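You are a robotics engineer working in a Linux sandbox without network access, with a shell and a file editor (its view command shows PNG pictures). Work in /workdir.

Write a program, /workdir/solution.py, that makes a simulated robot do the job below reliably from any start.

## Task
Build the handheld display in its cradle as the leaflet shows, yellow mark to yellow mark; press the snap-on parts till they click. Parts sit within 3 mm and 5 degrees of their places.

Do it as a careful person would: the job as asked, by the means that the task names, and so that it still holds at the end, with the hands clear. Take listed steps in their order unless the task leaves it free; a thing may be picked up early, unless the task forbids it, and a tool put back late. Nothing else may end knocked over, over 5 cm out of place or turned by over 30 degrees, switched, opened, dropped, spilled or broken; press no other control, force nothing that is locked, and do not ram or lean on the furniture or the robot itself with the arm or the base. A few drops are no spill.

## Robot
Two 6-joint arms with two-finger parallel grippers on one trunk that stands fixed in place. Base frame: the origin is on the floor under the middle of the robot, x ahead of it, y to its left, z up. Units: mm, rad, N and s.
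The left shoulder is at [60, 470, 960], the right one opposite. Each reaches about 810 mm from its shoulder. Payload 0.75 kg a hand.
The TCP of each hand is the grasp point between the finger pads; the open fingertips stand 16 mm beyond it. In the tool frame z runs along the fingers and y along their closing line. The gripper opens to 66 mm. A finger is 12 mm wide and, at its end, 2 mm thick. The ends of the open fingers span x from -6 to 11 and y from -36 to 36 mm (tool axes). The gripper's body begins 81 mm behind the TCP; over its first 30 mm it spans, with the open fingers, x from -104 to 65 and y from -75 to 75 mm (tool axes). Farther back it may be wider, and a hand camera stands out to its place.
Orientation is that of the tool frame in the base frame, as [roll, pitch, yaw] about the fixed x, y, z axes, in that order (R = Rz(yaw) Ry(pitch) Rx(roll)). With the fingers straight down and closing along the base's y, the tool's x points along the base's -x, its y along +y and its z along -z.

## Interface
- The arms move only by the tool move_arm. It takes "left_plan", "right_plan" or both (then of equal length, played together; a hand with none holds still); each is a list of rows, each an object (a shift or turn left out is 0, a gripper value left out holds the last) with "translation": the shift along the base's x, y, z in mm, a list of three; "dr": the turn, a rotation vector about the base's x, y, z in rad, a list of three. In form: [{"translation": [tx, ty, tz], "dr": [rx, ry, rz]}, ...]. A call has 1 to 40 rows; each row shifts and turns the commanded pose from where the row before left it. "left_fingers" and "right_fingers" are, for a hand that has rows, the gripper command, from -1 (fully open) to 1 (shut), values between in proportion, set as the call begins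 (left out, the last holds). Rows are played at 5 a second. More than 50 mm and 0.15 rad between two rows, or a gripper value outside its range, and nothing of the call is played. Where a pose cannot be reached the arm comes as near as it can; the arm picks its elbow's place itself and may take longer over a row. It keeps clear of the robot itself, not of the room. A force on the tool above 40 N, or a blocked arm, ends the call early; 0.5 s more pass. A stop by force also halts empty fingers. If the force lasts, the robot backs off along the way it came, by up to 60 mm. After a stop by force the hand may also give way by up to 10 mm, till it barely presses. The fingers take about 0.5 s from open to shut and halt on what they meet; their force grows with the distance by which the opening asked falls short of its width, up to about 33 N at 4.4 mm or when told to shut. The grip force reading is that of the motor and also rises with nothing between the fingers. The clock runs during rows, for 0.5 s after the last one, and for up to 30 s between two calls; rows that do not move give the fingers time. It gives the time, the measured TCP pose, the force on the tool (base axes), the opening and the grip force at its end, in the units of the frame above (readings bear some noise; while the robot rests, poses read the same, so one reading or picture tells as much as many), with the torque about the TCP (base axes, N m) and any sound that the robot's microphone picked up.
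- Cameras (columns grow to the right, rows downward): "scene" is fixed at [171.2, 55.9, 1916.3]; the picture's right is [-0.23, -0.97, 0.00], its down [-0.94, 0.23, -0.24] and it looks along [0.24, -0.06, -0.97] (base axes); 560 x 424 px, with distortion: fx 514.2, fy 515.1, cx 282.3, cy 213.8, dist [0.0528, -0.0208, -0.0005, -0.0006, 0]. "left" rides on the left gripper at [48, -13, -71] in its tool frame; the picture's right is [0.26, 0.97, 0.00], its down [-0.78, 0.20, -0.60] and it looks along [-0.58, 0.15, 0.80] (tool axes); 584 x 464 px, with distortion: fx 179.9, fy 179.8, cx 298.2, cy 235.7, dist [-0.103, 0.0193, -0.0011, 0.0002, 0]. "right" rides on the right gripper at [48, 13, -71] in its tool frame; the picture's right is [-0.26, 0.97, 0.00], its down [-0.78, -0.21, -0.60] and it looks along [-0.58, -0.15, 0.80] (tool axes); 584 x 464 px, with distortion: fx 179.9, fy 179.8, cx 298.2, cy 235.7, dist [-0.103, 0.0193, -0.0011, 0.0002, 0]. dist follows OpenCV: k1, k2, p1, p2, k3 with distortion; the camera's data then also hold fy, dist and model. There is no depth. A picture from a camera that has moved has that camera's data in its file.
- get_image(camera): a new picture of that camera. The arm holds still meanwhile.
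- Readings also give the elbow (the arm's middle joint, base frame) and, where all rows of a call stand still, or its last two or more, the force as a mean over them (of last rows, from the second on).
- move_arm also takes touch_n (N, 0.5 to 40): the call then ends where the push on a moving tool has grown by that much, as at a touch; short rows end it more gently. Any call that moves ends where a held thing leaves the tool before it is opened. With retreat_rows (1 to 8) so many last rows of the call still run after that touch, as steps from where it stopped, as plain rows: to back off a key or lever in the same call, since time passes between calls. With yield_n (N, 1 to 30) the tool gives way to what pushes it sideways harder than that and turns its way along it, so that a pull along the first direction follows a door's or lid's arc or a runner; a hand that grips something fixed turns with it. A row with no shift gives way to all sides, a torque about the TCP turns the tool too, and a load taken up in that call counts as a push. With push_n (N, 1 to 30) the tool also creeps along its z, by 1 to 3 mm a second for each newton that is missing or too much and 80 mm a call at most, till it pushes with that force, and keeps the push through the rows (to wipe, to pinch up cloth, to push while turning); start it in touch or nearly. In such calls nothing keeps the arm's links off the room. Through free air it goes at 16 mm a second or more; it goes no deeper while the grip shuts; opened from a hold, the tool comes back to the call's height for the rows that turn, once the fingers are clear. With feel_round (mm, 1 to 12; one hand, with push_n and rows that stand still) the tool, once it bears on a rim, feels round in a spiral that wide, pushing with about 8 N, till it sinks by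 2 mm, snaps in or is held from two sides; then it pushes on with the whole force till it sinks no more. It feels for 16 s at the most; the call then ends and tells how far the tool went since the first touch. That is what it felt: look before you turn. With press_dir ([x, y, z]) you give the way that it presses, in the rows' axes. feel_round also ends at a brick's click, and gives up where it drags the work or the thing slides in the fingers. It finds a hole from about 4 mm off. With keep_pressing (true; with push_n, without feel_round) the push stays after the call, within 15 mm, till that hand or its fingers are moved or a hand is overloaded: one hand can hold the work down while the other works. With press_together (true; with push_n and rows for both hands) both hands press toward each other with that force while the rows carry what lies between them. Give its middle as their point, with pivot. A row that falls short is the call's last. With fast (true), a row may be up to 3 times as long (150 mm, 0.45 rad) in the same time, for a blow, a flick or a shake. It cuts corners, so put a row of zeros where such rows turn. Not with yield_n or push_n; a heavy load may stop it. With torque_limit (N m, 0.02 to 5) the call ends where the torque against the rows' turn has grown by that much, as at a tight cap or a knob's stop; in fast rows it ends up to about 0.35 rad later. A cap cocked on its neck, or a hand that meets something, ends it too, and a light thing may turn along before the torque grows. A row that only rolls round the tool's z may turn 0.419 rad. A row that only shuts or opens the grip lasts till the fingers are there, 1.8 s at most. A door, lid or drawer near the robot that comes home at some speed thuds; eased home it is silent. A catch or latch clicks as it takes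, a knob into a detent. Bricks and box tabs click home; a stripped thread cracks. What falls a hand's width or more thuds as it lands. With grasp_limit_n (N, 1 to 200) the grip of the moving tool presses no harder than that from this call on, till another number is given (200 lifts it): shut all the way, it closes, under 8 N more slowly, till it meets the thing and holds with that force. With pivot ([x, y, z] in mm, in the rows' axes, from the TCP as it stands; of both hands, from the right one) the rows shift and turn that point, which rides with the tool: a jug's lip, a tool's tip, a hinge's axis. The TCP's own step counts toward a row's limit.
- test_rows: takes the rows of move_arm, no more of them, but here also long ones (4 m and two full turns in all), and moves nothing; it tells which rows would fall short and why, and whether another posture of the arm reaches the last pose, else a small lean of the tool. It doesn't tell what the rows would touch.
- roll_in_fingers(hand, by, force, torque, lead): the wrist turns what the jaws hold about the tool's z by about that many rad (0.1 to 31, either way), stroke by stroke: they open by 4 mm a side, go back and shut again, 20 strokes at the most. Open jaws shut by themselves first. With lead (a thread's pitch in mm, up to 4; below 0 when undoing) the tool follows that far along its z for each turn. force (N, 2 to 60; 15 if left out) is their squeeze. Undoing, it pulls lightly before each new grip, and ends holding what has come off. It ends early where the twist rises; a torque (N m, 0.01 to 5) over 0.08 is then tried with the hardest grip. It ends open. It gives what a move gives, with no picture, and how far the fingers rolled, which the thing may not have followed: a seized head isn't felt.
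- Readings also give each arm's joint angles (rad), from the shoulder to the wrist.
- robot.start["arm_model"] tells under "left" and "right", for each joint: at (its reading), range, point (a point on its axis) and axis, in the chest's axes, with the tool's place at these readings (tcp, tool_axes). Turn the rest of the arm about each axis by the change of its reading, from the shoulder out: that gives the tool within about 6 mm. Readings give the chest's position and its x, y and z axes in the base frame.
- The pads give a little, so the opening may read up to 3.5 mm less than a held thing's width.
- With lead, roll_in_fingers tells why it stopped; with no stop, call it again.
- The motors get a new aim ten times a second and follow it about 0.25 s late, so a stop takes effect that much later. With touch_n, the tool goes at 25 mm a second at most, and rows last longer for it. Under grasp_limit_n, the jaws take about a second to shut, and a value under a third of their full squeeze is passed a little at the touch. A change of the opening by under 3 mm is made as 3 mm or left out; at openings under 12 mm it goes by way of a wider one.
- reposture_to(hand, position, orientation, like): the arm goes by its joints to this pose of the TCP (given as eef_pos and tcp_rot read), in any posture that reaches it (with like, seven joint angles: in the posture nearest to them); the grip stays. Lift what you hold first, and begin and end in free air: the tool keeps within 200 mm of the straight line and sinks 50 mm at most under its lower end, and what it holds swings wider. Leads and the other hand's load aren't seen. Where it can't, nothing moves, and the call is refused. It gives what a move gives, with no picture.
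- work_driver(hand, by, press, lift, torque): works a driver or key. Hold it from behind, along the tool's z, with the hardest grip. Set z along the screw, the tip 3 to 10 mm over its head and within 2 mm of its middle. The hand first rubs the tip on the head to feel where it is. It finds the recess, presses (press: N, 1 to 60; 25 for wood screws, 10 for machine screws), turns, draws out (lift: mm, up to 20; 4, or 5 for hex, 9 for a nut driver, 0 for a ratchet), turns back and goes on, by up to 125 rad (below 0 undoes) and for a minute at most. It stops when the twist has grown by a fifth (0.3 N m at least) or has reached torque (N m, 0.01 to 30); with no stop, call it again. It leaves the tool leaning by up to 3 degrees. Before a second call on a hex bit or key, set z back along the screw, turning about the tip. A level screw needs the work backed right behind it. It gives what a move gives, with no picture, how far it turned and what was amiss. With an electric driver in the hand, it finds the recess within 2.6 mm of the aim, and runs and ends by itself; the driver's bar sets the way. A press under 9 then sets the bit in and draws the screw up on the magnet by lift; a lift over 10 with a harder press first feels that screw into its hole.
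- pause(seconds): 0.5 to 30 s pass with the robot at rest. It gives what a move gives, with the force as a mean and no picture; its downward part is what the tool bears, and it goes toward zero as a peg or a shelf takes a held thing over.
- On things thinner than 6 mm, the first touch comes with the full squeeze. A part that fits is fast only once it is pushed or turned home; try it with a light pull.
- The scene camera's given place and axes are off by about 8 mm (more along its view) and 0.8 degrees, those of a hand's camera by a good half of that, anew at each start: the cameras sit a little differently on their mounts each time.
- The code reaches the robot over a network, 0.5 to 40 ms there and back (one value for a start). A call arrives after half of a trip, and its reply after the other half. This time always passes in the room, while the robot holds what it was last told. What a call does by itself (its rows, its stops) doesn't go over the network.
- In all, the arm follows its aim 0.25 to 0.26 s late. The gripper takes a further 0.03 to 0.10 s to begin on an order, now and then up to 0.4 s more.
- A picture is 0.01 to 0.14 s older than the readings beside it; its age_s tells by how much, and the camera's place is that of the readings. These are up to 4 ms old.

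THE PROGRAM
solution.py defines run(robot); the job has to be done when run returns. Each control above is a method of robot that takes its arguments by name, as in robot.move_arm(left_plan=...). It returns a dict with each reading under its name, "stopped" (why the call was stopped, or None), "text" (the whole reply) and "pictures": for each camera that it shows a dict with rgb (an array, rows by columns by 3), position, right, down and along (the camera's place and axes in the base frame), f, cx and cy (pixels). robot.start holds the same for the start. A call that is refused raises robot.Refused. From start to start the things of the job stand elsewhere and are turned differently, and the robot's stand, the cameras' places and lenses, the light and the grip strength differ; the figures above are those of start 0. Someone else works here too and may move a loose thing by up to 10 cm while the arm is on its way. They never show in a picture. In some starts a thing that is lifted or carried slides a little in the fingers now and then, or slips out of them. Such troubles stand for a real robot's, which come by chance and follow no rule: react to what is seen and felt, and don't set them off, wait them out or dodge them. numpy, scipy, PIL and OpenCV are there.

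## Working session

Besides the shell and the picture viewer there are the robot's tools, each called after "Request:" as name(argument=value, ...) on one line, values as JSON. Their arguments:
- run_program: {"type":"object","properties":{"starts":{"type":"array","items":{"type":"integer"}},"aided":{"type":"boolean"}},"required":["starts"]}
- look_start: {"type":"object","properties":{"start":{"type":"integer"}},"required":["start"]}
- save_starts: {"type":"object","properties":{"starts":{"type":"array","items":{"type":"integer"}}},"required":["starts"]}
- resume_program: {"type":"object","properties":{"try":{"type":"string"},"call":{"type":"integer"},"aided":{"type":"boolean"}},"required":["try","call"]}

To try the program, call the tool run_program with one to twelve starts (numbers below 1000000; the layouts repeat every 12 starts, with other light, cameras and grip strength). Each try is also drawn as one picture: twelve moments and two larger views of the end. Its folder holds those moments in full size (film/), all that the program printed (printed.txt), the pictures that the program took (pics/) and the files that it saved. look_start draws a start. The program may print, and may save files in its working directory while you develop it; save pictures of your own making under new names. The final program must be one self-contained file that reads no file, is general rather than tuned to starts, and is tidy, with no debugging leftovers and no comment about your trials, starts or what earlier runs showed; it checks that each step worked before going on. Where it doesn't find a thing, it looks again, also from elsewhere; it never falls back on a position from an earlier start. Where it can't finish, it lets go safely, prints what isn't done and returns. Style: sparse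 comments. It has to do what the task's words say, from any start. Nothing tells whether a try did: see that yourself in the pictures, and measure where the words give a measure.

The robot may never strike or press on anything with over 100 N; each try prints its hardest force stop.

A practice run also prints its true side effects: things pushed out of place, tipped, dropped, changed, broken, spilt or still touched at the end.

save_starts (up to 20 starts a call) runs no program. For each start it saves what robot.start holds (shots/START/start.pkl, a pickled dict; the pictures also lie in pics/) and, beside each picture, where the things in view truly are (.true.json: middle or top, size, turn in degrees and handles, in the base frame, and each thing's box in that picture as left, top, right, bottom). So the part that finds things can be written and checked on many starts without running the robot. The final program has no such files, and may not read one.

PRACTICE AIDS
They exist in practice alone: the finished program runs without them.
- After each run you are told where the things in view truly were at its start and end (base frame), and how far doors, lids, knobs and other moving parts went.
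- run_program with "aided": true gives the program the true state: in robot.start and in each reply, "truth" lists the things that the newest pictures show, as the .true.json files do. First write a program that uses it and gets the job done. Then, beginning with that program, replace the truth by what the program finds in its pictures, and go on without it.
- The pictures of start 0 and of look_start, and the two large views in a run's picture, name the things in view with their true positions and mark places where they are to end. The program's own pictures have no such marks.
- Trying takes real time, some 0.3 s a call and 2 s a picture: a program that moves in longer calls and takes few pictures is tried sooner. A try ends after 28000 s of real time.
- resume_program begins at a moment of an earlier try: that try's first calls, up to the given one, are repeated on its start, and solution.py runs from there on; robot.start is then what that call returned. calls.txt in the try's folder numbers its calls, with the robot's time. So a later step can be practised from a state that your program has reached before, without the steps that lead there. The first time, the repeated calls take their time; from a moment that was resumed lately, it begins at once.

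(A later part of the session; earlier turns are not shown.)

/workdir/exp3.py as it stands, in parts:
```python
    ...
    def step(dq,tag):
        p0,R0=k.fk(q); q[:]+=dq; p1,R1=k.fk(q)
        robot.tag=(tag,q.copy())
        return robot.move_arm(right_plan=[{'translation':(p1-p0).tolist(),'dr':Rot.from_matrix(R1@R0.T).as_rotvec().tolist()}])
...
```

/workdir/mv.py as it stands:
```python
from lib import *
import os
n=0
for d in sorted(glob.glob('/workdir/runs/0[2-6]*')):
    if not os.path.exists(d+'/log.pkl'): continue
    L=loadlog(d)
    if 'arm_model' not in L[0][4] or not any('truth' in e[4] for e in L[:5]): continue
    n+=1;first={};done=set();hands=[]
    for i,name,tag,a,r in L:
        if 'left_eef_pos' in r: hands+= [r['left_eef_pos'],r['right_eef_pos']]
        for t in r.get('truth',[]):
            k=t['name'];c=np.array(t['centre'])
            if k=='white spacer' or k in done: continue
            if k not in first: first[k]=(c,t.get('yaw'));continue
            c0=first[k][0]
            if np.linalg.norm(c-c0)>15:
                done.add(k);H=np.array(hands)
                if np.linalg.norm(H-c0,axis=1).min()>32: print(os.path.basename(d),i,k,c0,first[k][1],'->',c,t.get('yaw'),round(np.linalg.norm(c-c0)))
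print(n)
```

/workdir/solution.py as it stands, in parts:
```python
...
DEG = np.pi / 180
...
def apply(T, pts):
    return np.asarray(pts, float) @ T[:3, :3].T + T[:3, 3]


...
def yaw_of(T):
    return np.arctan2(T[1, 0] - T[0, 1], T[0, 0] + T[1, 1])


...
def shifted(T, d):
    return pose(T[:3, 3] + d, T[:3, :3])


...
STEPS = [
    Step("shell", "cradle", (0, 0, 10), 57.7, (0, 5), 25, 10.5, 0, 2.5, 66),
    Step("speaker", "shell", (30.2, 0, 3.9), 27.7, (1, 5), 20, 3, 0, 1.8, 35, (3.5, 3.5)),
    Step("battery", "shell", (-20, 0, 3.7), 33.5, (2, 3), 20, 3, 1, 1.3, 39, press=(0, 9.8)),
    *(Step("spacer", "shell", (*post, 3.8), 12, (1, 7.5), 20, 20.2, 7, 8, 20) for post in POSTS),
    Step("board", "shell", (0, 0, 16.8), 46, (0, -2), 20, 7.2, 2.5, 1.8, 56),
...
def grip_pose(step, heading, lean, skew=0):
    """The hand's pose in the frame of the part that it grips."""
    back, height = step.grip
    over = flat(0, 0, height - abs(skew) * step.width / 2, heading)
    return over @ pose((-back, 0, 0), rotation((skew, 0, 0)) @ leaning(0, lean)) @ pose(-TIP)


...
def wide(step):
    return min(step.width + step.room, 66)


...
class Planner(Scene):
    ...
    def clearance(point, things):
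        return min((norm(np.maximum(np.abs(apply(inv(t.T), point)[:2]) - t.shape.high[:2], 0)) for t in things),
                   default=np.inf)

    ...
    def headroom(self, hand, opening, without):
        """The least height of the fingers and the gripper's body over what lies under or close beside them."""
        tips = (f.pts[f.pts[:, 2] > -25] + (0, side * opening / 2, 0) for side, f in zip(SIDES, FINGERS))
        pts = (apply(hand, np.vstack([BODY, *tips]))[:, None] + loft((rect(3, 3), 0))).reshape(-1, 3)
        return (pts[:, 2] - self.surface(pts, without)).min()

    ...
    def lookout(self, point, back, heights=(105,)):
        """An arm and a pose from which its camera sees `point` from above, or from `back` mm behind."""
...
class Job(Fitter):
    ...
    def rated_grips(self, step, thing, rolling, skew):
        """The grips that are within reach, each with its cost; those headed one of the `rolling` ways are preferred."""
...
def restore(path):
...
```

Request:
run_program(starts=[212,213,214,215,216,217,218,219,220,221,222,223], aided=true)

```text
start 212: the program ran to its end; ended at 1800 s after 1194 calls; force stops 0; side effects: none; picture: runs/062_start212/film.png
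truly, at the start (base frame, mm): back shell middle [326.0, -147.0, 752.0], turned -111.0 degrees; round speaker middle [508.0, -358.0, 745.0], turned -127.0 degrees; white spacer middle [624.0, -225.0, 752.0], turned -90.0 degrees; white spacer middle [624.0, -277.0, 752.0], turned -90.0 degrees; white spacer middle [624.0, -329.0, 752.0], turned -90.0 degrees; white spacer middle [624.0, -381.0, 752.0], turned -90.0 degrees; circuit board middle [470.0, 315.0, 771.0], turned -94.0 degrees; light guide middle [559.0, 347.0, 758.0], turned -99.0 degrees; diffuser middle [549.0, 256.0, 757.0], turned -96.0 degrees; black screen middle [539.0, 165.0, 758.0], turned -93.0 degrees; battery middle [341.0, -297.0, 745.0], turned -64.0 degrees; backlight frame middle [454.0, 171.0, 763.0], turned -96.0 degrees; steel bezel middle [633.0, 247.0, 756.0], turned -96.0 degrees; front cover middle [489.0, -227.0, 751.0], turned -111.0 degrees; red key cap middle [674.0, -225.0, 752.0], turned -90.0 degrees; yellow key cap middle [674.0, -277.0, 752.0], turned -90.0 degrees
truly, at the end (base frame, mm): back shell middle [500.0, -9.0, 762.0], turned -90.0 degrees; circuit board middle [501.0, -9.0, 781.0], turned -90.0 degrees; black screen middle [501.0, 11.0, 779.0], turned -90.0 degrees; steel bezel middle [501.0, 11.0, 780.0], turned -90.0 degrees; front cover middle [500.0, -9.0, 775.0], turned -91.0 degrees; yellow key cap middle [501.0, -36.0, 793.0], turned -121.0 degrees; green key cap middle [485.0, -36.0, 793.0], turned -121.0 degrees; black wheel cap middle [501.0, -63.0, 795.0], turned -62.0 degrees; tare key middle [409.0, -852.0, 791.0], slid to -0.0 (shut 0.0, open 2.0); panel holder middle [549.0, 256.0, 748.0], turned -96.0 degrees; peg holder middle [649.0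, -303.0, 745.0], turned -91.0 degrees; bench scale middle [335.0, -910.0, 778.0], turned 90.0 degrees
truly, parts that move: tare key slides from 0 (shut) to 2 (open) mm: -0 at the start, -0 to -0 on the way, -0 at the end

start 213: the program ran to its end; ended at 1580 s after 1079 calls; force stops 0; side effects: none; picture: runs/062_start213/film.png
truly, at the start (base frame, mm): back shell middle [425.0, -260.0, 752.0], turned -81.0 degrees; round speaker middle [478.0, -400.0, 745.0], turned -72.0 degrees; white spacer middle [657.0, -175.0, 752.0], turned -105.0 degrees; white spacer middle [644.0, -225.0, 752.0], turned -105.0 degrees; white spacer middle [631.0, -275.0, 752.0], turned -105.0 degrees; white spacer middle [617.0, -326.0, 752.0], turned -105.0 degrees; circuit board middle [390.0, 362.0, 771.0], turned -74.0 degrees; light guide middle [463.0, 423.0, 758.0], turned -79.0 degrees; diffuser middle [485.0, 334.0, 757.0], turned -76.0 degrees; black screen middle [506.0, 244.0, 758.0], turned -73.0 degrees; battery middle [399.0, -431.0, 745.0], turned -84.0 degrees; backlight frame middle [424.0, 221.0, 763.0], turned -76.0 degrees; steel bezel middle [567.0, 354.0, 756.0], turned -76.0 degrees; front cover middle [525.0, -249.0, 751.0], turned -80.0 degrees; red key cap middle [705.0, -187.0, 752.0], turned -105.0 degrees; yellow key cap middle [692.0, -238.0, 752.0], turned -105.0 degrees
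truly, at the end (base frame, mm): back shell middle [501.0, -9.0, 762.0], turned -90.0 degrees; circuit board middle [501.0, -9.0, 781.0], turned -90.0 degrees; black screen middle [502.0, 11.0, 779.0], turned -90.0 degrees; steel bezel middle [501.0, 11.0, 780.0], turned -90.0 degrees; front cover middle [501.0, -9.0, 775.0], turned -90.0 degrees; red key cap middle [517.0, -35.0, 793.0], turned -93.0 degrees; yellow key cap middle [501.0, -36.0, 793.0], turned -134.0 degrees; green key cap middle [485.0, -36.0, 793.0], turned -140.0 degrees; black wheel cap middle [501.0, -63.0, 795.0], turned -75.0 degrees; panel holder middle [485.0, 334.0, 748.0], turned -76.0 degrees; tare key middle [409.0, -852.0, 791.0], slid to -0.0 (shut 0.0, open 2.0); bench scale middle [335.0, -910.0, 778.0], turned 90.0 degrees; peg holder middle [662.0, -259.0, 745.0], turned -104.0 degrees
truly, parts that move: tare key slides from 0 (shut) to 2 (open) mm: -0 at the start, -0 to -0 on the way, -0 at the end

start 214: the program ran to its end; ended at 1589 s after 1090 calls; force stops 0; side effects: none; picture: runs/062_start214/film.png
truly, at the start (base frame, mm): back shell middle [367.0, -185.0, 752.0], turned -56.0 degrees; round speaker middle [494.0, -400.0, 745.0], turned -90.0 degrees; white spacer middle [627.0, -227.0, 752.0], turned -92.0 degrees; white spacer middle [625.0, -279.0, 752.0], turned -92.0 degrees; white spacer middle [623.0, -331.0, 752.0], turned -92.0 degrees; white spacer middle [621.0, -383.0, 752.0], turned -92.0 degrees; circuit board middle [463.0, 367.0, 771.0], turned -101.0 degrees; light guide middle [555.0, 389.0, 758.0], turned -106.0 degrees; diffuser middle [535.0, 299.0, 757.0], turned -103.0 degrees; black screen middle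 [514.0, 210.0, 758.0], turned -100.0 degrees; battery middle [407.0, -392.0, 745.0], turned -117.0 degrees; backlight frame middle [430.0, 226.0, 763.0], turned -103.0 degrees; steel bezel middle [617.0, 280.0, 756.0], turned -103.0 degrees; front cover middle [534.0, -234.0, 751.0], turned -104.0 degrees; red key cap middle [677.0, -229.0, 752.0], turned -92.0 degrees; yellow key cap middle [675.0, -281.0, 752.0], turned -92.0 degrees
truly, at the end (base frame, mm): back shell middle [500.0, -9.0, 762.0], turned -90.0 degrees; circuit board middle [501.0, -9.0, 781.0], turned -90.0 degrees; black screen middle [501.0, 11.0, 779.0], turned -90.0 degrees; steel bezel middle [501.0, 11.0, 780.0], turned -90.0 degrees; front cover middle [500.0, -9.0, 775.0], turned -90.0 degrees; panel holder middle [535.0, 299.0, 748.0], turned -103.0 degrees; tare key middle [409.0, -852.0, 791.0], slid to -0.0 (shut 0.0, open 2.0); peg holder middle [648.0, -305.0, 745.0], turned -92.0 degrees; bench scale middle [335.0, -910.0, 778.0], turned 90.0 degrees
truly, parts that move: tare key slides from 0 (shut) to 2 (open) mm: -0 at the start, -0 to -0 on the way, -0 at the end

start 215: the program ran to its end; ended at 1588 s after 1091 calls; force stops 0; side effects: none; picture: runs/062_start215/film.png
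truly, at the start (base frame, mm): back shell middle [355.0, -150.0, 752.0], turned -124.0 degrees; round speaker middle [424.0, -415.0, 745.0], turned -124.0 degrees; white spacer middle [606.0, -249.0, 752.0], turned -89.0 degrees; white spacer middle [607.0, -301.0, 752.0], turned -89.0 degrees; white spacer middle [608.0, -353.0, 752.0], turned -89.0 degrees; white spacer middle [609.0, -405.0, 752.0], turned -89.0 degrees; circuit board middle [470.0, 326.0, 771.0], turned -86.0 degrees; light guide middle [554.0, 370.0, 758.0], turned -91.0 degrees; diffuser middle [557.0, 278.0, 757.0], turned -88.0 degrees; black screen middle [560.0, 186.0, 758.0], turned -85.0 degrees; battery middle [324.0, -403.0, 745.0], turned -81.0 degrees; backlight frame middle [475.0, 181.0, 763.0], turned -88.0 degrees; steel bezel middle [642.0, 281.0, 756.0], turned -88.0 degrees; front cover middle [500.0, -218.0, 751.0], turned -81.0 degrees; red key cap middle [656.0, -248.0, 752.0], turned -89.0 degrees; yellow key cap middle [657.0, -300.0, 752.0], turned -89.0 degrees
truly, at the end (base frame, mm): back shell middle [500.0, -9.0, 762.0], turned -90.0 degrees; circuit board middle [501.0, -10.0, 781.0], turned -90.0 degrees; black screen middle [501.0, 11.0, 779.0], turned -91.0 degrees; steel bezel middle [501.0, 10.0, 780.0], turned -90.0 degrees; front cover middle [500.0, -9.0, 775.0], turned -90.0 degrees; red key cap middle [517.0, -37.0, 793.0], turned -74.0 degrees; yellow key cap middle [501.0, -37.0, 793.0], turned -132.0 degrees; green key cap middle [485.0, -37.0, 793.0], turned -121.0 degrees; black wheel cap middle [501.0, -64.0, 795.0], turned -45.0 degrees; panel holder middle [556.0, 278.0, 748.0], turned -88.0 degrees; tare key middle [409.0, -852.0, 791.0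], slid to -0.0 (shut 0.0, open 2.0); peg holder middle [634.0, -329.0, 745.0], turned -89.0 degrees; bench scale middle [335.0, -910.0, 778.0], turned 90.0 degrees
truly, parts that move: tare key slides from 0 (shut) to 2 (open) mm: -0 at the start, -0 to -0 on the way, -0 at the end

start 216: the program ran to its end; ended at 1642 s after 1117 calls; force stops 0; side effects: none; picture: runs/062_start216/film.png
truly, at the start (base frame, mm): back shell middle [356.0, -126.0, 752.0], turned -111.0 degrees; round speaker middle [441.0, -402.0, 745.0], turned -122.0 degrees; white spacer middle [631.0, -244.0, 752.0], turned -87.0 degrees; white spacer middle [634.0, -296.0, 752.0], turned -87.0 degrees; white spacer middle [636.0, -348.0, 752.0], turned -87.0 degrees; white spacer middle [639.0, -400.0, 752.0], turned -87.0 degrees; circuit board middle [342.0, 342.0, 771.0], turned -100.0 degrees; light guide middle [434.0, 365.0, 758.0], turned -105.0 degrees; diffuser middle [414.0, 275.0, 757.0], turned -102.0 degrees; black screen middle [395.0, 185.0, 758.0], turned -99.0 degrees; battery middle [372.0, -347.0, 745.0], turned -84.0 degrees; backlight frame middle [311.0, 200.0, 763.0], turned -102.0 degrees; steel bezel middle [497.0, 257.0, 756.0], turned -102.0 degrees; front cover middle [475.0, -222.0, 751.0], turned -102.0 degrees; red key cap middle [681.0, -241.0, 752.0], turned -87.0 degrees; yellow key cap middle [684.0, -293.0, 752.0], turned -87.0 degrees
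truly, at the end (base frame, mm): back shell middle [500.0, -9.0, 762.0], turned -90.0 degrees; circuit board middle [500.0, -9.0, 781.0], turned -90.0 degrees; black screen middle [500.0, 11.0, 779.0], turned -90.0 degrees; steel bezel middle [500.0, 11.0, 780.0], turned -90.0 degrees; front cover middle [500.0, -9.0, 775.0], turned -91.0 degrees; red key cap middle [516.0, -36.0, 793.0], turned -75.0 degrees; yellow key cap middle [500.0, -36.0, 793.0], turned -118.0 degrees; green key cap middle [484.0, -36.0, 793.0], turned -119.0 degrees; black wheel cap middle [500.0, -63.0, 795.0], turned -41.0 degrees; panel holder middle [414.0, 275.0, 748.0], turned -102.0 degrees; tare key middle [409.0, -852.0, 791.0], slid to -0.0 (shut 0.0, open 2.0); peg holder middle [660.0, -321.0, 745.0], turned -88.0 degrees; bench scale middle [335.0, -910.0, 778.0], turned 90.0 degrees
truly, parts that move: tare key slides from 0 (shut) to 2 (open) mm: -0 at the start, -0 to -0 on the way, -0 at the end

start 217: the program ran to its end; ended at 1604 s after 1080 calls; force stops 0; side effects: none; picture: runs/062_start217/film.png
truly, at the start (base frame, mm): back shell middle [367.0, -188.0, 752.0], turned -75.0 degrees; round speaker middle [514.0, -385.0, 745.0], turned -105.0 degrees; white spacer middle [628.0, -216.0, 752.0], turned -86.0 degrees; white spacer middle [631.0, -268.0, 752.0], turned -86.0 degrees; white spacer middle [634.0, -320.0, 752.0], turned -86.0 degrees; white spacer middle [637.0, -372.0, 752.0], turned -86.0 degrees; circuit board middle [401.0, 339.0, 771.0], turned -74.0 degrees; light guide middle [474.0, 400.0, 758.0], turned -79.0 degrees; diffuser middle [496.0, 311.0, 757.0], turned -76.0 degrees; black screen middle [518.0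, 222.0, 758.0], turned -73.0 degrees; battery middle [462.0, -358.0, 745.0], turned -94.0 degrees; backlight frame middle [436.0, 198.0, 763.0], turned -76.0 degrees; steel bezel middle [578.0, 331.0, 756.0], turned -76.0 degrees; front cover middle [525.0, -208.0, 751.0], turned -97.0 degrees; red key cap middle [678.0, -213.0, 752.0], turned -86.0 degrees; yellow key cap middle [681.0, -265.0, 752.0], turned -86.0 degrees
truly, at the end (base frame, mm): back shell middle [500.0, -9.0, 762.0], turned -90.0 degrees; circuit board middle [501.0, -9.0, 781.0], turned -90.0 degrees; black screen middle [501.0, 11.0, 779.0], turned -90.0 degrees; steel bezel middle [501.0, 11.0, 780.0], turned -90.0 degrees; front cover middle [500.0, -9.0, 775.0], turned -91.0 degrees; red key cap middle [517.0, -36.0, 793.0], turned -70.0 degrees; yellow key cap middle [501.0, -36.0, 793.0], turned -114.0 degrees; green key cap middle [485.0, -36.0, 793.0], turned -116.0 degrees; black wheel cap middle [501.0, -63.0, 795.0], turned -54.0 degrees; panel holder middle [496.0, 311.0, 748.0], turned -76.0 degrees; tare key middle [409.0, -852.0, 791.0], slid to -0.0 (shut 0.0, open 2.0); peg holder middle [657.0, -292.0, 745.0], turned -87.0 degrees; bench scale middle [335.0, -910.0, 778.0], turned 90.0 degrees
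truly, parts that move: tare key slides from 0 (shut) to 2 (open) mm: -0 at the start, -0 to -0 on the way, -0 at the end

start 218: the program ran to its end; ended at 1652 s after 1109 calls; force stops 0; side effects: none; picture: runs/062_start218/film.png
truly, at the start (base frame, mm): back shell middle [398.0, -260.0, 752.0], turned -73.0 degrees; round speaker middle [557.0, -339.0, 745.0], turned -88.0 degrees; white spacer middle [611.0, -257.0, 752.0], turned -87.0 degrees; white spacer middle [614.0, -309.0, 752.0], turned -87.0 degrees; white spacer middle [617.0, -361.0, 752.0], turned -87.0 degrees; white spacer middle [619.0, -413.0, 752.0], turned -87.0 degrees; circuit board middle [398.0, 345.0, 771.0], turned -71.0 degrees; light guide middle [467.0, 410.0, 758.0], turned -76.0 degrees; diffuser middle [494.0, 322.0, 757.0], turned -73.0 degrees; black screen middle [520.0, 233.0, 758.0], turned -70.0 degrees; battery middle [456.0, -430.0, 745.0], turned -109.0 degrees; backlight frame middle [439.0, 206.0, 763.0], turned -73.0 degrees; steel bezel middle [575.0, 346.0, 756.0], turned -73.0 degrees; front cover middle [517.0, -217.0, 751.0], turned -70.0 degrees; red key cap middle [661.0, -255.0, 752.0], turned -87.0 degrees; yellow key cap middle [664.0, -307.0, 752.0], turned -87.0 degrees
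truly, at the end (base frame, mm): back shell middle [500.0, -9.0, 762.0], turned -90.0 degrees; circuit board middle [501.0, -9.0, 781.0], turned -90.0 degrees; black screen middle [501.0, 11.0, 779.0], turned -91.0 degrees; steel bezel middle [501.0, 11.0, 779.0], turned -91.0 degrees; front cover middle [501.0, -9.0, 775.0], turned -91.0 degrees; red key cap middle [517.0, -35.0, 793.0], turned -128.0 degrees; yellow key cap middle [501.0, -36.0, 793.0], turned -114.0 degrees; green key cap middle [485.0, -36.0, 793.0], turned -112.0 degrees; black wheel cap middle [501.0, -63.0, 795.0], turned -42.0 degrees; panel holder middle [494.0, 321.0, 748.0], turned -73.0 degrees; tare key middle [409.0, -852.0, 791.0], slid to -0.0 (shut 0.0, open 2.0); peg holder middle [640.0, -334.0, 745.0], turned -87.0 degrees; bench scale middle [335.0, -910.0, 778.0], turned 90.0 degrees
truly, parts that move: tare key slides from 0 (shut) to 2 (open) mm: -0 at the start, -0 to -0 on the way, -0 at the end

start 219: the program ran to its end; ended at 1533 s after 1025 calls; force stops 0; side effects: none; picture: runs/062_start219/film.png
truly, at the start (base frame, mm): back shell middle [368.0, -240.0, 752.0], turned -99.0 degrees; round speaker middle [490.0, -441.0, 745.0], turned -77.0 degrees; white spacer middle [616.0, -344.0, 752.0], turned -89.0 degrees; circuit board middle [440.0, 408.0, 771.0], turned -109.0 degrees; light guide middle [534.0, 418.0, 758.0], turned -114.0 degrees; diffuser middle [502.0, 331.0, 757.0], turned -111.0 degrees; black screen middle [470.0, 245.0, 758.0], turned -108.0 degrees; battery middle [379.0, -370.0, 745.0], turned -73.0 degrees; backlight frame middle [389.0, 272.0, 763.0], turned -111.0 degrees; steel bezel middle [582.0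, 302.0, 756.0], turned -111.0 degrees; front cover middle [519.0, -223.0, 751.0], turned -104.0 degrees; red key cap middle [664.0, -238.0, 752.0], turned -89.0 degrees; green key cap middle [666.0, -342.0, 752.0], turned -89.0 degrees; black wheel cap middle [668.0, -394.0, 754.0], turned -89.0 degrees; panel holder middle [502.0, 331.0, 748.0], turned -111.0 degrees
truly, at the end (base frame, mm): back shell middle [500.0, -9.0, 762.0], turned -90.0 degrees; circuit board middle [501.0, -9.0, 781.0], turned -90.0 degrees; black screen middle [501.0, 12.0, 779.0], turned -90.0 degrees; steel bezel middle [501.0, 11.0, 780.0], turned -90.0 degrees; front cover middle [500.0, -9.0, 775.0], turned -91.0 degrees; red key cap middle [517.0, -35.0, 793.0], turned -73.0 degrees; yellow key cap middle [501.0, -36.0, 793.0], turned -119.0 degrees; green key cap middle [485.0, -36.0, 793.0], turned -119.0 degrees; black wheel cap middle [501.0, -63.0, 795.0], turned -43.0 degrees; panel holder middle [502.0, 331.0, 748.0], turned -111.0 degrees; tare key middle [409.0, -852.0, 791.0], slid to -0.0 (shut 0.0, open 2.0); peg holder middle [639.0, -317.0, 745.0], turned -89.0 degrees; bench scale middle [335.0, -910.0, 778.0], turned 90.0 degrees
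truly, parts that move: tare key slides from 0 (shut) to 2 (open) mm: -0 at the start, -0 to -0 on the way, -0 at the end

start 220: the program ran to its end; ended at 1640 s after 1123 calls; force stops 0; side effects: none; picture: runs/062_start220/film.png
truly, at the start (base frame, mm): back shell middle [411.0, -209.0, 752.0], turned -76.0 degrees; round speaker middle [517.0, -355.0, 745.0], turned -91.0 degrees; white spacer middle [612.0, -226.0, 752.0], turned -90.0 degrees; white spacer middle [612.0, -278.0, 752.0], turned -90.0 degrees; white spacer middle [612.0, -330.0, 752.0], turned -90.0 degrees; white spacer middle [612.0, -382.0, 752.0], turned -90.0 degrees; circuit board middle [474.0, 340.0, 771.0], turned -86.0 degrees; light guide middle [558.0, 385.0, 758.0], turned -91.0 degrees; diffuser middle [561.0, 293.0, 757.0], turned -88.0 degrees; black screen middle [564.0, 201.0, 758.0], turned -85.0 degrees; battery middle [383.0, -392.0, 745.0], turned -115.0 degrees; backlight frame middle [479.0, 195.0, 763.0], turned -88.0 degrees; steel bezel middle [646.0, 295.0, 756.0], turned -88.0 degrees; front cover middle [543.0, -231.0, 751.0], turned -90.0 degrees; red key cap middle [662.0, -226.0, 752.0], turned -90.0 degrees; yellow key cap middle [662.0, -278.0, 752.0], turned -90.0 degrees
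truly, at the end (base frame, mm): back shell middle [500.0, -9.0, 762.0], turned -90.0 degrees; circuit board middle [500.0, -9.0, 781.0], turned -90.0 degrees; black screen middle [500.0, 10.0, 779.0], turned -90.0 degrees; steel bezel middle [500.0, 11.0, 780.0], turned -89.0 degrees; front cover middle [500.0, -9.0, 775.0], turned -91.0 degrees; yellow key cap middle [500.0, -36.0, 793.0], turned -122.0 degrees; green key cap middle [484.0, -36.0, 793.0], turned -125.0 degrees; black wheel cap middle [500.0, -63.0, 795.0], turned -60.0 degrees; panel holder middle [561.0, 293.0, 748.0], turned -88.0 degrees; tare key middle [409.0, -852.0, 791.0], slid to -0.0 (shut 0.0, open 2.0); peg holder middle [635.0, -306.0, 745.0], turned -91.0 degrees; bench scale middle [335.0, -910.0, 778.0], turned 90.0 degrees
truly, parts that move: tare key slides from 0 (shut) to 2 (open) mm: -0 at the start, -0 to -0 on the way, -0 at the end

start 221: the program ran to its end; ended at 1653 s after 1154 calls; force stops 0; side effects: none; picture: runs/062_start221/film.png
truly, at the start (base frame, mm): back shell middle [443.0, -231.0, 752.0], turned -78.0 degrees; round speaker middle [434.0, -431.0, 745.0], turned -93.0 degrees; white spacer middle [614.0, -255.0, 752.0], turned -74.0 degrees; white spacer middle [628.0, -305.0, 752.0], turned -74.0 degrees; white spacer middle [643.0, -355.0, 752.0], turned -74.0 degrees; white spacer middle [658.0, -405.0, 752.0], turned -74.0 degrees; circuit board middle [350.0, 302.0, 771.0], turned -88.0 degrees; light guide middle [436.0, 343.0, 758.0], turned -93.0 degrees; diffuser middle [435.0, 251.0, 757.0], turned -90.0 degrees; black screen middle [434.0, 159.0, 758.0], turned -87.0 degrees; battery middle [329.0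, -398.0, 745.0], turned -119.0 degrees; backlight frame middle [349.0, 157.0, 763.0], turned -90.0 degrees; steel bezel middle [520.0, 250.0, 756.0], turned -90.0 degrees; front cover middle [535.0, -235.0, 751.0], turned -88.0 degrees; red key cap middle [662.0, -241.0, 752.0], turned -74.0 degrees; yellow key cap middle [676.0, -291.0, 752.0], turned -74.0 degrees
truly, at the end (base frame, mm): back shell middle [500.0, -9.0, 762.0], turned -90.0 degrees; circuit board middle [501.0, -9.0, 781.0], turned -90.0 degrees; black screen middle [501.0, 12.0, 779.0], turned -91.0 degrees; steel bezel middle [501.0, 11.0, 780.0], turned -90.0 degrees; front cover middle [501.0, -9.0, 775.0], turned -91.0 degrees; red key cap middle [517.0, -36.0, 794.0], turned -58.0 degrees; yellow key cap middle [501.0, -36.0, 793.0], turned -102.0 degrees; green key cap middle [485.0, -36.0, 793.0], turned -94.0 degrees; black wheel cap middle [501.0, -63.0, 795.0], turned -42.0 degrees; panel holder middle [435.0, 251.0, 748.0], turned -90.0 degrees; tare key middle [409.0, -852.0, 791.0], slid to -0.0 (shut 0.0, open 2.0); peg holder middle [657.0, -323.0, 745.0], turned -74.0 degrees; bench scale middle [335.0, -910.0, 778.0], turned 90.0 degrees
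truly, parts that move: tare key slides from 0 (shut) to 2 (open) mm: -0 at the start, -0 to -0 on the way, -0 at the end

start 222: the program ran to its end; ended at 1510 s after 1001 calls; force stops 0; side effects: none; picture: runs/062_start222/film.png
truly, at the start (base frame, mm): back shell middle [423.0, -239.0, 752.0], turned -105.0 degrees; round speaker middle [503.0, -394.0, 745.0], turned -77.0 degrees; white spacer middle [620.0, -227.0, 752.0], turned -88.0 degrees; white spacer middle [621.0, -279.0, 752.0], turned -88.0 degrees; white spacer middle [622.0, -331.0, 752.0], turned -88.0 degrees; white spacer middle [624.0, -383.0, 752.0], turned -88.0 degrees; circuit board middle [432.0, 341.0, 771.0], turned -65.0 degrees; light guide middle [494.0, 413.0, 758.0], turned -70.0 degrees; diffuser middle [530.0, 329.0, 757.0], turned -67.0 degrees; black screen middle [567.0, 244.0, 758.0], turned -64.0 degrees; battery middle [444.0, -396.0, 745.0], turned -76.0 degrees; backlight frame middle [490.0, 208.0, 763.0], turned -67.0 degrees; steel bezel middle [608.0, 362.0, 756.0], turned -67.0 degrees; front cover middle [525.0, -284.0, 751.0], turned -94.0 degrees; red key cap middle [670.0, -226.0, 752.0], turned -88.0 degrees; yellow key cap middle [671.0, -278.0, 752.0], turned -88.0 degrees
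truly, at the end (base frame, mm): back shell middle [500.0, -9.0, 762.0], turned -90.0 degrees; circuit board middle [500.0, -9.0, 781.0], turned -91.0 degrees; black screen middle [500.0, 11.0, 779.0], turned -90.0 degrees; steel bezel middle [500.0, 11.0, 780.0], turned -90.0 degrees; front cover middle [500.0, -9.0, 775.0], turned -91.0 degrees; red key cap middle [515.0, -36.0, 793.0], turned -68.0 degrees; yellow key cap middle [499.0, -36.0, 793.0], turned -113.0 degrees; green key cap middle [483.0, -36.0, 793.0], turned -117.0 degrees; black wheel cap middle [499.0, -63.0, 795.0], turned -58.0 degrees; panel holder middle [530.0, 329.0, 748.0], turned -67.0 degrees; tare key middle [409.0, -852.0, 791.0], slid to -0.0 (shut 0.0, open 2.0); peg holder middle [647.0, -305.0, 745.0], turned -87.0 degrees; bench scale middle [335.0, -910.0, 778.0], turned 90.0 degrees
truly, parts that move: tare key slides from 0 (shut) to 2 (open) mm: -0 at the start, -0 to -0 on the way, -0 at the end

start 223: the program ran to its end; ended at 1640 s after 1126 calls; force stops 0; side effects: none; picture: runs/062_start223/film.png
truly, at the start (base frame, mm): back shell middle [341.0, -216.0, 752.0], turned -102.0 degrees; round speaker middle [490.0, -365.0, 745.0], turned -57.0 degrees; white spacer middle [616.0, -226.0, 752.0], turned -93.0 degrees; white spacer middle [613.0, -278.0, 752.0], turned -93.0 degrees; white spacer middle [610.0, -330.0, 752.0], turned -93.0 degrees; white spacer middle [608.0, -382.0, 752.0], turned -93.0 degrees; circuit board middle [453.0, 327.0, 771.0], turned -87.0 degrees; light guide middle [537.0, 370.0, 758.0], turned -92.0 degrees; diffuser middle [538.0, 278.0, 757.0], turned -89.0 degrees; black screen middle [539.0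, 186.0, 758.0], turned -86.0 degrees; battery middle [405.0, -356.0, 745.0], turned -64.0 degrees; backlight frame middle [454.0, 182.0, 763.0], turned -89.0 degrees; steel bezel middle [623.0, 279.0, 756.0], turned -89.0 degrees; front cover middle [520.0, -218.0, 751.0], turned -96.0 degrees; red key cap middle [665.0, -228.0, 752.0], turned -93.0 degrees; yellow key cap middle [663.0, -280.0, 752.0], turned -93.0 degrees
truly, at the end (base frame, mm): back shell middle [500.0, -9.0, 762.0], turned -90.0 degrees; circuit board middle [501.0, -9.0, 781.0], turned -90.0 degrees; black screen middle [502.0, 11.0, 779.0], turned -90.0 degrees; steel bezel middle [501.0, 11.0, 780.0], turned -89.0 degrees; front cover middle [500.0, -9.0, 775.0], turned -91.0 degrees; red key cap middle [517.0, -36.0, 794.0], turned -126.0 degrees; yellow key cap middle [501.0, -36.0, 793.0], turned -123.0 degrees; green key cap middle [485.0, -35.0, 794.0], turned -132.0 degrees; black wheel cap middle [501.0, -63.0, 795.0], turned -43.0 degrees; panel holder middle [538.0, 278.0, 748.0], turned -89.0 degrees; tare key middle [409.0, -852.0, 791.0], slid to -0.0 (shut 0.0, open 2.0); peg holder middle [635.0, -305.0, 745.0], turned -93.0 degrees; bench scale middle [335.0, -910.0, 778.0], turned 90.0 degrees
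truly, parts that move: tare key slides from 0 (shut) to 2 (open) mm: -0 at the start, -0 to -0 on the way, -0 at the end
```

```bash
cd /workdir; for d in runs/062_*; do echo "== $d $(grep -c 'ALL DONE' $d/say.txt)"; grep -E "TROUBLE|STOP|GAVE|adopt|retrieve" $d/say.txt | cut -c1-170; done
```

```text
== runs/062_start212 1
115   STOP stopped in row 13 (right hand): the held thing left the tool; the commanded pose is now the measured one
115 TROUBLE the part slipped from the fingers
140   adopt speaker 0.45 [ 481.9 -160.5  740. ] 0 0
874 TROUBLE the cover is not where it was
883   adopt cover 0.8 [ 437.3 -297.   739.8] -112 1
== runs/062_start213 1
== runs/062_start214 1
== runs/062_start215 1
== runs/062_start216 1
== runs/062_start217 1
== runs/062_start218 1
161 TROUBLE the battery is not where it was
171   adopt battery 0.83 [ 455.6 -369.   739.7] -109 2
== runs/062_start219 1
== runs/062_start220 1
438   STOP stopped in row 3 (left hand): the held thing left the tool; the commanded pose is now the measured one
438 TROUBLE the part slipped from the fingers
447   adopt frame 0.63 [497.9 210.8 753.1] 93 24
== runs/062_start221 1
== runs/062_start222 1
== runs/062_start223 1
621   STOP stopped in row 10 (left hand): the held thing left the tool; the commanded pose is now the measured one
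621 TROUBLE the part slipped from the fingers
632   adopt diffuser 0.88 [530.4 271.4 757.1] 83 0
```

```bash
cd /workdir && timeout 550 python3 mv.py 2>&1 | tail -40; cat src/g_scene.py | head -70
```

```text
039_start153 0 finished display module [ 650. -897.  969.] -99.0 -> [  646. -1013.   968.] 82.0 116
039_start154 0 finished display module [ 650. -897.  969.] -99.0 -> [  646. -1013.   968.] 82.0 116
039_start154 578 backlight frame [430. 226. 763.] -103.0 -> [431. 226. 820.] -103.0 57
039_start155 523 backlight frame [475. 180. 763.] -88.0 -> [474. 182. 820.] -89.0 57
040_start157 47 back shell [ 367. -188.  752.] -75.0 -> [ 389. -132.  752.] -75.0 60
040_start157 590 backlight frame [436. 198. 763.] -76.0 -> [437. 198. 821.] -76.0 58
040_start159 536 backlight frame [389. 272. 763.] -111.0 -> [388. 273. 822.] -110.0 59
040_start159 598 diffuser [502. 331. 757.] -111.0 -> [541. 313. 753.] -115.0 43
040_start160 48 back shell [ 411. -209.  752.] -76.0 -> [ 401. -135.  752.] -76.0 75
040_start160 612 backlight frame [479. 195. 763.] -88.0 -> [478. 195. 819.] -88.0 56
040_start161 702 steel bezel [520. 250. 756.] -90.0 -> [505. 252. 769.] -81.0 20
040_start161 1192 backlight frame [350. 157. 763.] -90.0 -> [350. 155. 822.] -92.0 59
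041_start164 0 finished display module [ 650. -897.  969.] -99.0 -> [  646. -1013.   968.] 82.0 116
041_start167 464 backlight frame [475. 180. 763.] -88.0 -> [472. 181. 820.] -88.0 57
041_start168 524 diffuser [414. 275. 757.] -102.0 -> [456. 268. 759.] -75.0 43
041_start168 851 front cover [ 475. -222.  751.] -102.0 -> [ 419. -225.  751.] -100.0 56
041_start169 432 backlight frame [436. 198. 763.] -76.0 -> [436. 197. 821.] -76.0 58
041_start170 423 backlight frame [439. 206. 763.] -73.0 -> [438. 206. 821.] -74.0 58
041_start171 518 backlight frame [389. 272. 763.] -111.0 -> [388. 271. 823.] -110.0 60
041_start172 439 backlight frame [479. 195. 763.] -88.0 -> [477. 196. 818.] -88.0 55
044_start178 477 backlight frame [430. 226. 763.] -103.0 -> [428. 226. 822.] -102.0 59
044_start179 58 back shell [ 355. -150.  752.] -124.0 -> [ 328. -229.  752.] -124.0 83
044_start181 465 backlight frame [436. 198. 763.] -76.0 -> [436. 199. 819.] -76.0 56
044_start182 540 backlight frame [439. 206. 763.] -73.0 -> [439. 205. 820.] -73.0 57
044_start183 476 backlight frame [389. 272. 763.] -111.0 -> [386. 272. 822.] -110.0 59
044_start184 503 backlight frame [479. 195. 763.] -88.0 -> [480. 196. 820.] -88.0 57
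044_start185 439 backlight frame [350. 157. 763.] -90.0 -> [349. 156. 821.] -90.0 58
044_start187 161 battery [ 405. -356.  745.] -64.0 -> [ 471. -425.  745.] -64.0 95
056_start207 420 backlight frame [389. 272. 763.] -111.0 -> [388. 272. 821.] -110.0 58
056_start209 455 backlight frame [350. 157. 763.] -90.0 -> [348. 157. 821.] -90.0 58
062_start212 97 front cover [ 489. -227.  751.] -111.0 -> [ 440. -294.  751.] -112.0 83
062_start214 444 backlight frame [430. 226. 763.] -103.0 -> [430. 226. 821.] -103.0 58
062_start215 441 backlight frame [475. 181. 763.] -88.0 -> [474. 182. 822.] -89.0 59
062_start217 448 backlight frame [436. 198. 763.] -76.0 -> [435. 200. 820.] -76.0 57
062_start218 159 battery [ 456. -430.  745.] -109.0 -> [ 452. -372.  745.] -109.0 58
062_start218 480 backlight frame [439. 206. 763.] -73.0 -> [437. 207. 818.] -73.0 55
062_start219 441 backlight frame [389. 272. 763.] -111.0 -> [388. 272. 820.] -111.0 57
062_start220 437 backlight frame [479. 195. 763.] -88.0 -> [479. 196. 821.] -87.0 58
062_start221 453 backlight frame [349. 157. 763.] -90.0 -> [347. 157. 820.] -91.0 57
113
# ---------------------------------------------------------------- the things and how they are seen

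FUZZ = np.array([0.3, 0.3, 0.5, 0.005, 0.005, 0.004])


class Thing:
    """A body whose pose `T` is given in the base frame, or in the tool frame while a hand holds it."""

    def __init__(self, belief, kind, T):
        self.become(kind)
        self.T, self.holder, self.held_as, self.parent = T, None, None, None
        self.tries, self.strayed, self.stuck, self.doubted = 0, False, False, []
        self.slot = belief.join(self, [2, 2, 0.4, 0.003, 0.003, 0.03 if self.period else 1e-4])

    def become(self, kind):
        self.kind, self.shape = kind, SHAPES[kind]
        self.ground, self.period = WAITING[kind][1:]

    def correct(self, change):
        self.T = self.T @ twist(change)

    def pose(self):
        return self.holder.hand() @ self.T if self.holder else self.T

    def rests_on(self, other):
        return self is other or self.parent is not None and self.parent.rests_on(other)


class Scene:
    def __init__(self, robot):
        self.belief, self.ear, self.things = Belief(), Ear(), []
        self.arms = [Arm(robot, side, self.belief, self.ear) for side in ("left", "right")]

    def add(self, kind, T):
        self.things.append(Thing(self.belief, kind, T))
        return self.things[-1]

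    def bodies(self, without=None):
        return [(t.shape, t.pose()) for t in self.things if t is not without]

    def loosen(self, thing, sigmas):
        """The thing may have shifted, and with it all that rests on it."""
        G = self.belief.rows(*((t.slot, adjoint(inv(t.pose()) @ thing.pose()).T)
                               for t in self.things if t.rests_on(thing))).T * sigmas
        self.belief.P += G @ G.T

    def reset(self, thing, T, sigmas, parent=None, holder=None):
        """Gives the thing a new pose, known to `sigmas` relative to its parent."""
        thing.T, thing.parent, thing.holder = T, parent, holder
        tie = (parent.slot, adjoint(inv(T) @ parent.T)) if parent else (thing.slot, np.zeros((6, 6)))
        self.belief.rewrite(thing.slot, self.belief.rows(tie))
        self.belief.loosen(thing.slot, sigmas)

    @staticmethod
    def evidence(fit, view, softness=1):
        """The twist that a fit reports, and its covariance with what the models leave out."""
        doubt = np.linalg.inv(fit.info + np.diag([1 / 60 ** 2] * 3 + [1.0] * 3))
        sight = apply(inv(fit.frame), view.T[:3, 3])
        blur = 0.25 * softness / (norm(fit.edges.uv.std(0)) + 1)
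        floor = np.diag(np.square([0.1 + 0.0008 * norm(sight)] * 3 + [0.003 + 0.6 * blur] * 2 + [0.002]))
        floor[:3, :3] += np.outer(sight, sight) * (0.001 + blur) ** 2
        return doubt @ fit.pull, doubt + floor

    def measure(self, arm, view, thing, slack=np.zeros(6), least=0.4):
        """Refines the belief with the thing's edges in `view`. If they disagree, it has moved by up to `slack`."""
        frame, view.T = thing.pose(), arm.camera()
        H = self.belief.rows((thing.slot, np.eye(6)), (arm.slot, arm.sensitivity(frame, thing.holder is arm)))
        known = H @ self.belief.P @ H.T
        others = [*self.bodies(thing), *arm.fingers(), *((s, frame @ T) for s, T in thing.ground)]
        others += [SHADOW] * (thing.strayed and not thing.holder)
```

```bash
cd /workdir && cat > t75.py <<'EOF'
import sys,numpy as np
import solution as S
from solution import *
S.say=lambda *a:None
starts=range(int(sys.argv[1]),int(sys.argv[2]))
for s in starts:
    for k in (0,1,2,13):
        job=restore('/workdir/runs/062_start%d/cp_%d.pkl'%(s,k));step=STEPS[k]
        th=next(t for t in job.things if t.kind==step.kind);T0=th.T.copy();out=[]
        for a in np.arange(0,360,30)*DEG:
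            for d in (65,100):
                th.T=shifted(T0,(d*np.cos(a),d*np.sin(a),0))
                pts=apply(th.T,np.stack(np.meshgrid(*np.linspace(-th.shape.high[:2],th.shape.high[:2],5).T,0),-1).reshape(-1,3))
                if min(job.clearance(p,[t for t in job.things if t is not th]) for p in pts)<2: continue
                plan=job.plan(step,th);res='P'
                if plan:
                    arm,lean,skew,heading,_=plan
                    if job.headroom(th.T@grip_pose(step,heading,lean,skew),wide(step),th)<=min(step.grip[1],0)-1: plan=None
                if not plan:
                    res='-'
                    for skew in np.array([0,4,-4,8,-8,13,-13] if th.period else [0])*DEG:
                        if list(job.rated_grips(step,th,(),skew)): res='R%d'%round(skew/DEG);break
                look=bool(job.lookout(th.T[:3,3],20,(50,70,105)))
                if res!='P' or not look: out.append((th.T[:2,3].round().astype(int).tolist(),res,look))
        print(s,step.kind,round(yaw_of(T0)/DEG),out,flush=True)
EOF
(timeout 570 python3 t75.py 212 218 > tmp/c1.txt 2>&1 &) ; timeout 570 python3 t75.py 218 224 > tmp/c2.txt 2>&1; sleep 5; cat tmp/c1.txt tmp/c2.txt
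```

```text
212 shell -111 [([237, -99], 'R0', True), ([223, -149], 'R-13', True), ([237, -199], 'R0', True)]
212 speaker 0 []
212 battery -64 []
212 cover -111 []
213 shell -82 []
213 speaker 0 []
213 battery -84 []
213 cover -80 []
214 shell -57 [([412, -101], 'R0', True)]
214 speaker 0 []
214 battery -117 []
214 cover -105 []
215 shell -125 [([284, -153], 'R0', True), ([249, -153], 'R0', True), ([263, -203], 'R4', True)]
215 speaker 0 []
215 battery -82 [([229, -356], 'R0', True), ([215, -406], 'R0', True), ([229, -456], '-', True)]
215 cover -82 []
216 shell -111 [([269, -178], 'R0', True)]
216 speaker 0 []
216 battery -85 [([403, -292], 'R0', True)]
216 cover -103 []
217 shell -75 []
217 speaker 0 []
217 battery -94 [([464, -255], 'R0', True)]
217 cover -96 []
218 shell -72 [([465, -257], 'R0', True), ([456, -225], 'R0', True), ([487, -307], 'R0', True)]
218 speaker 0 []
218 battery -108 []
218 cover -70 []
219 shell -99 [([455, -189], 'R0', True)]
219 speaker 0 []
219 battery -72 []
219 cover -104 []
220 shell -76 []
220 speaker 0 []
220 battery -115 [([277, -391], 'R0', True)]
220 cover -90 []
221 shell -77 [([471, -286], 'R0', True)]
221 speaker 0 []
221 battery -119 [([276, -311], 'R0', True), ([270, -365], 'R0', True), ([240, -348], 'R0', True), ([261, -398], 'R0', True), ([226, -398], 'R0', True), ([270, -430], 'R0', True), ([240, -448], 'R0', True), ([276, -484], 'R0', True)]
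221 cover -88 []
222 shell -105 []
222 speaker 0 []
222 battery -76 []
222 cover -94 []
223 shell -102 [([246, -170], 'R0', True), ([233, -220], 'R-8', True), ([246, -270], 'R4', True)]
223 speaker 0 []
223 battery -64 [([445, -274], 'R0', True)]
223 cover -97 []
```

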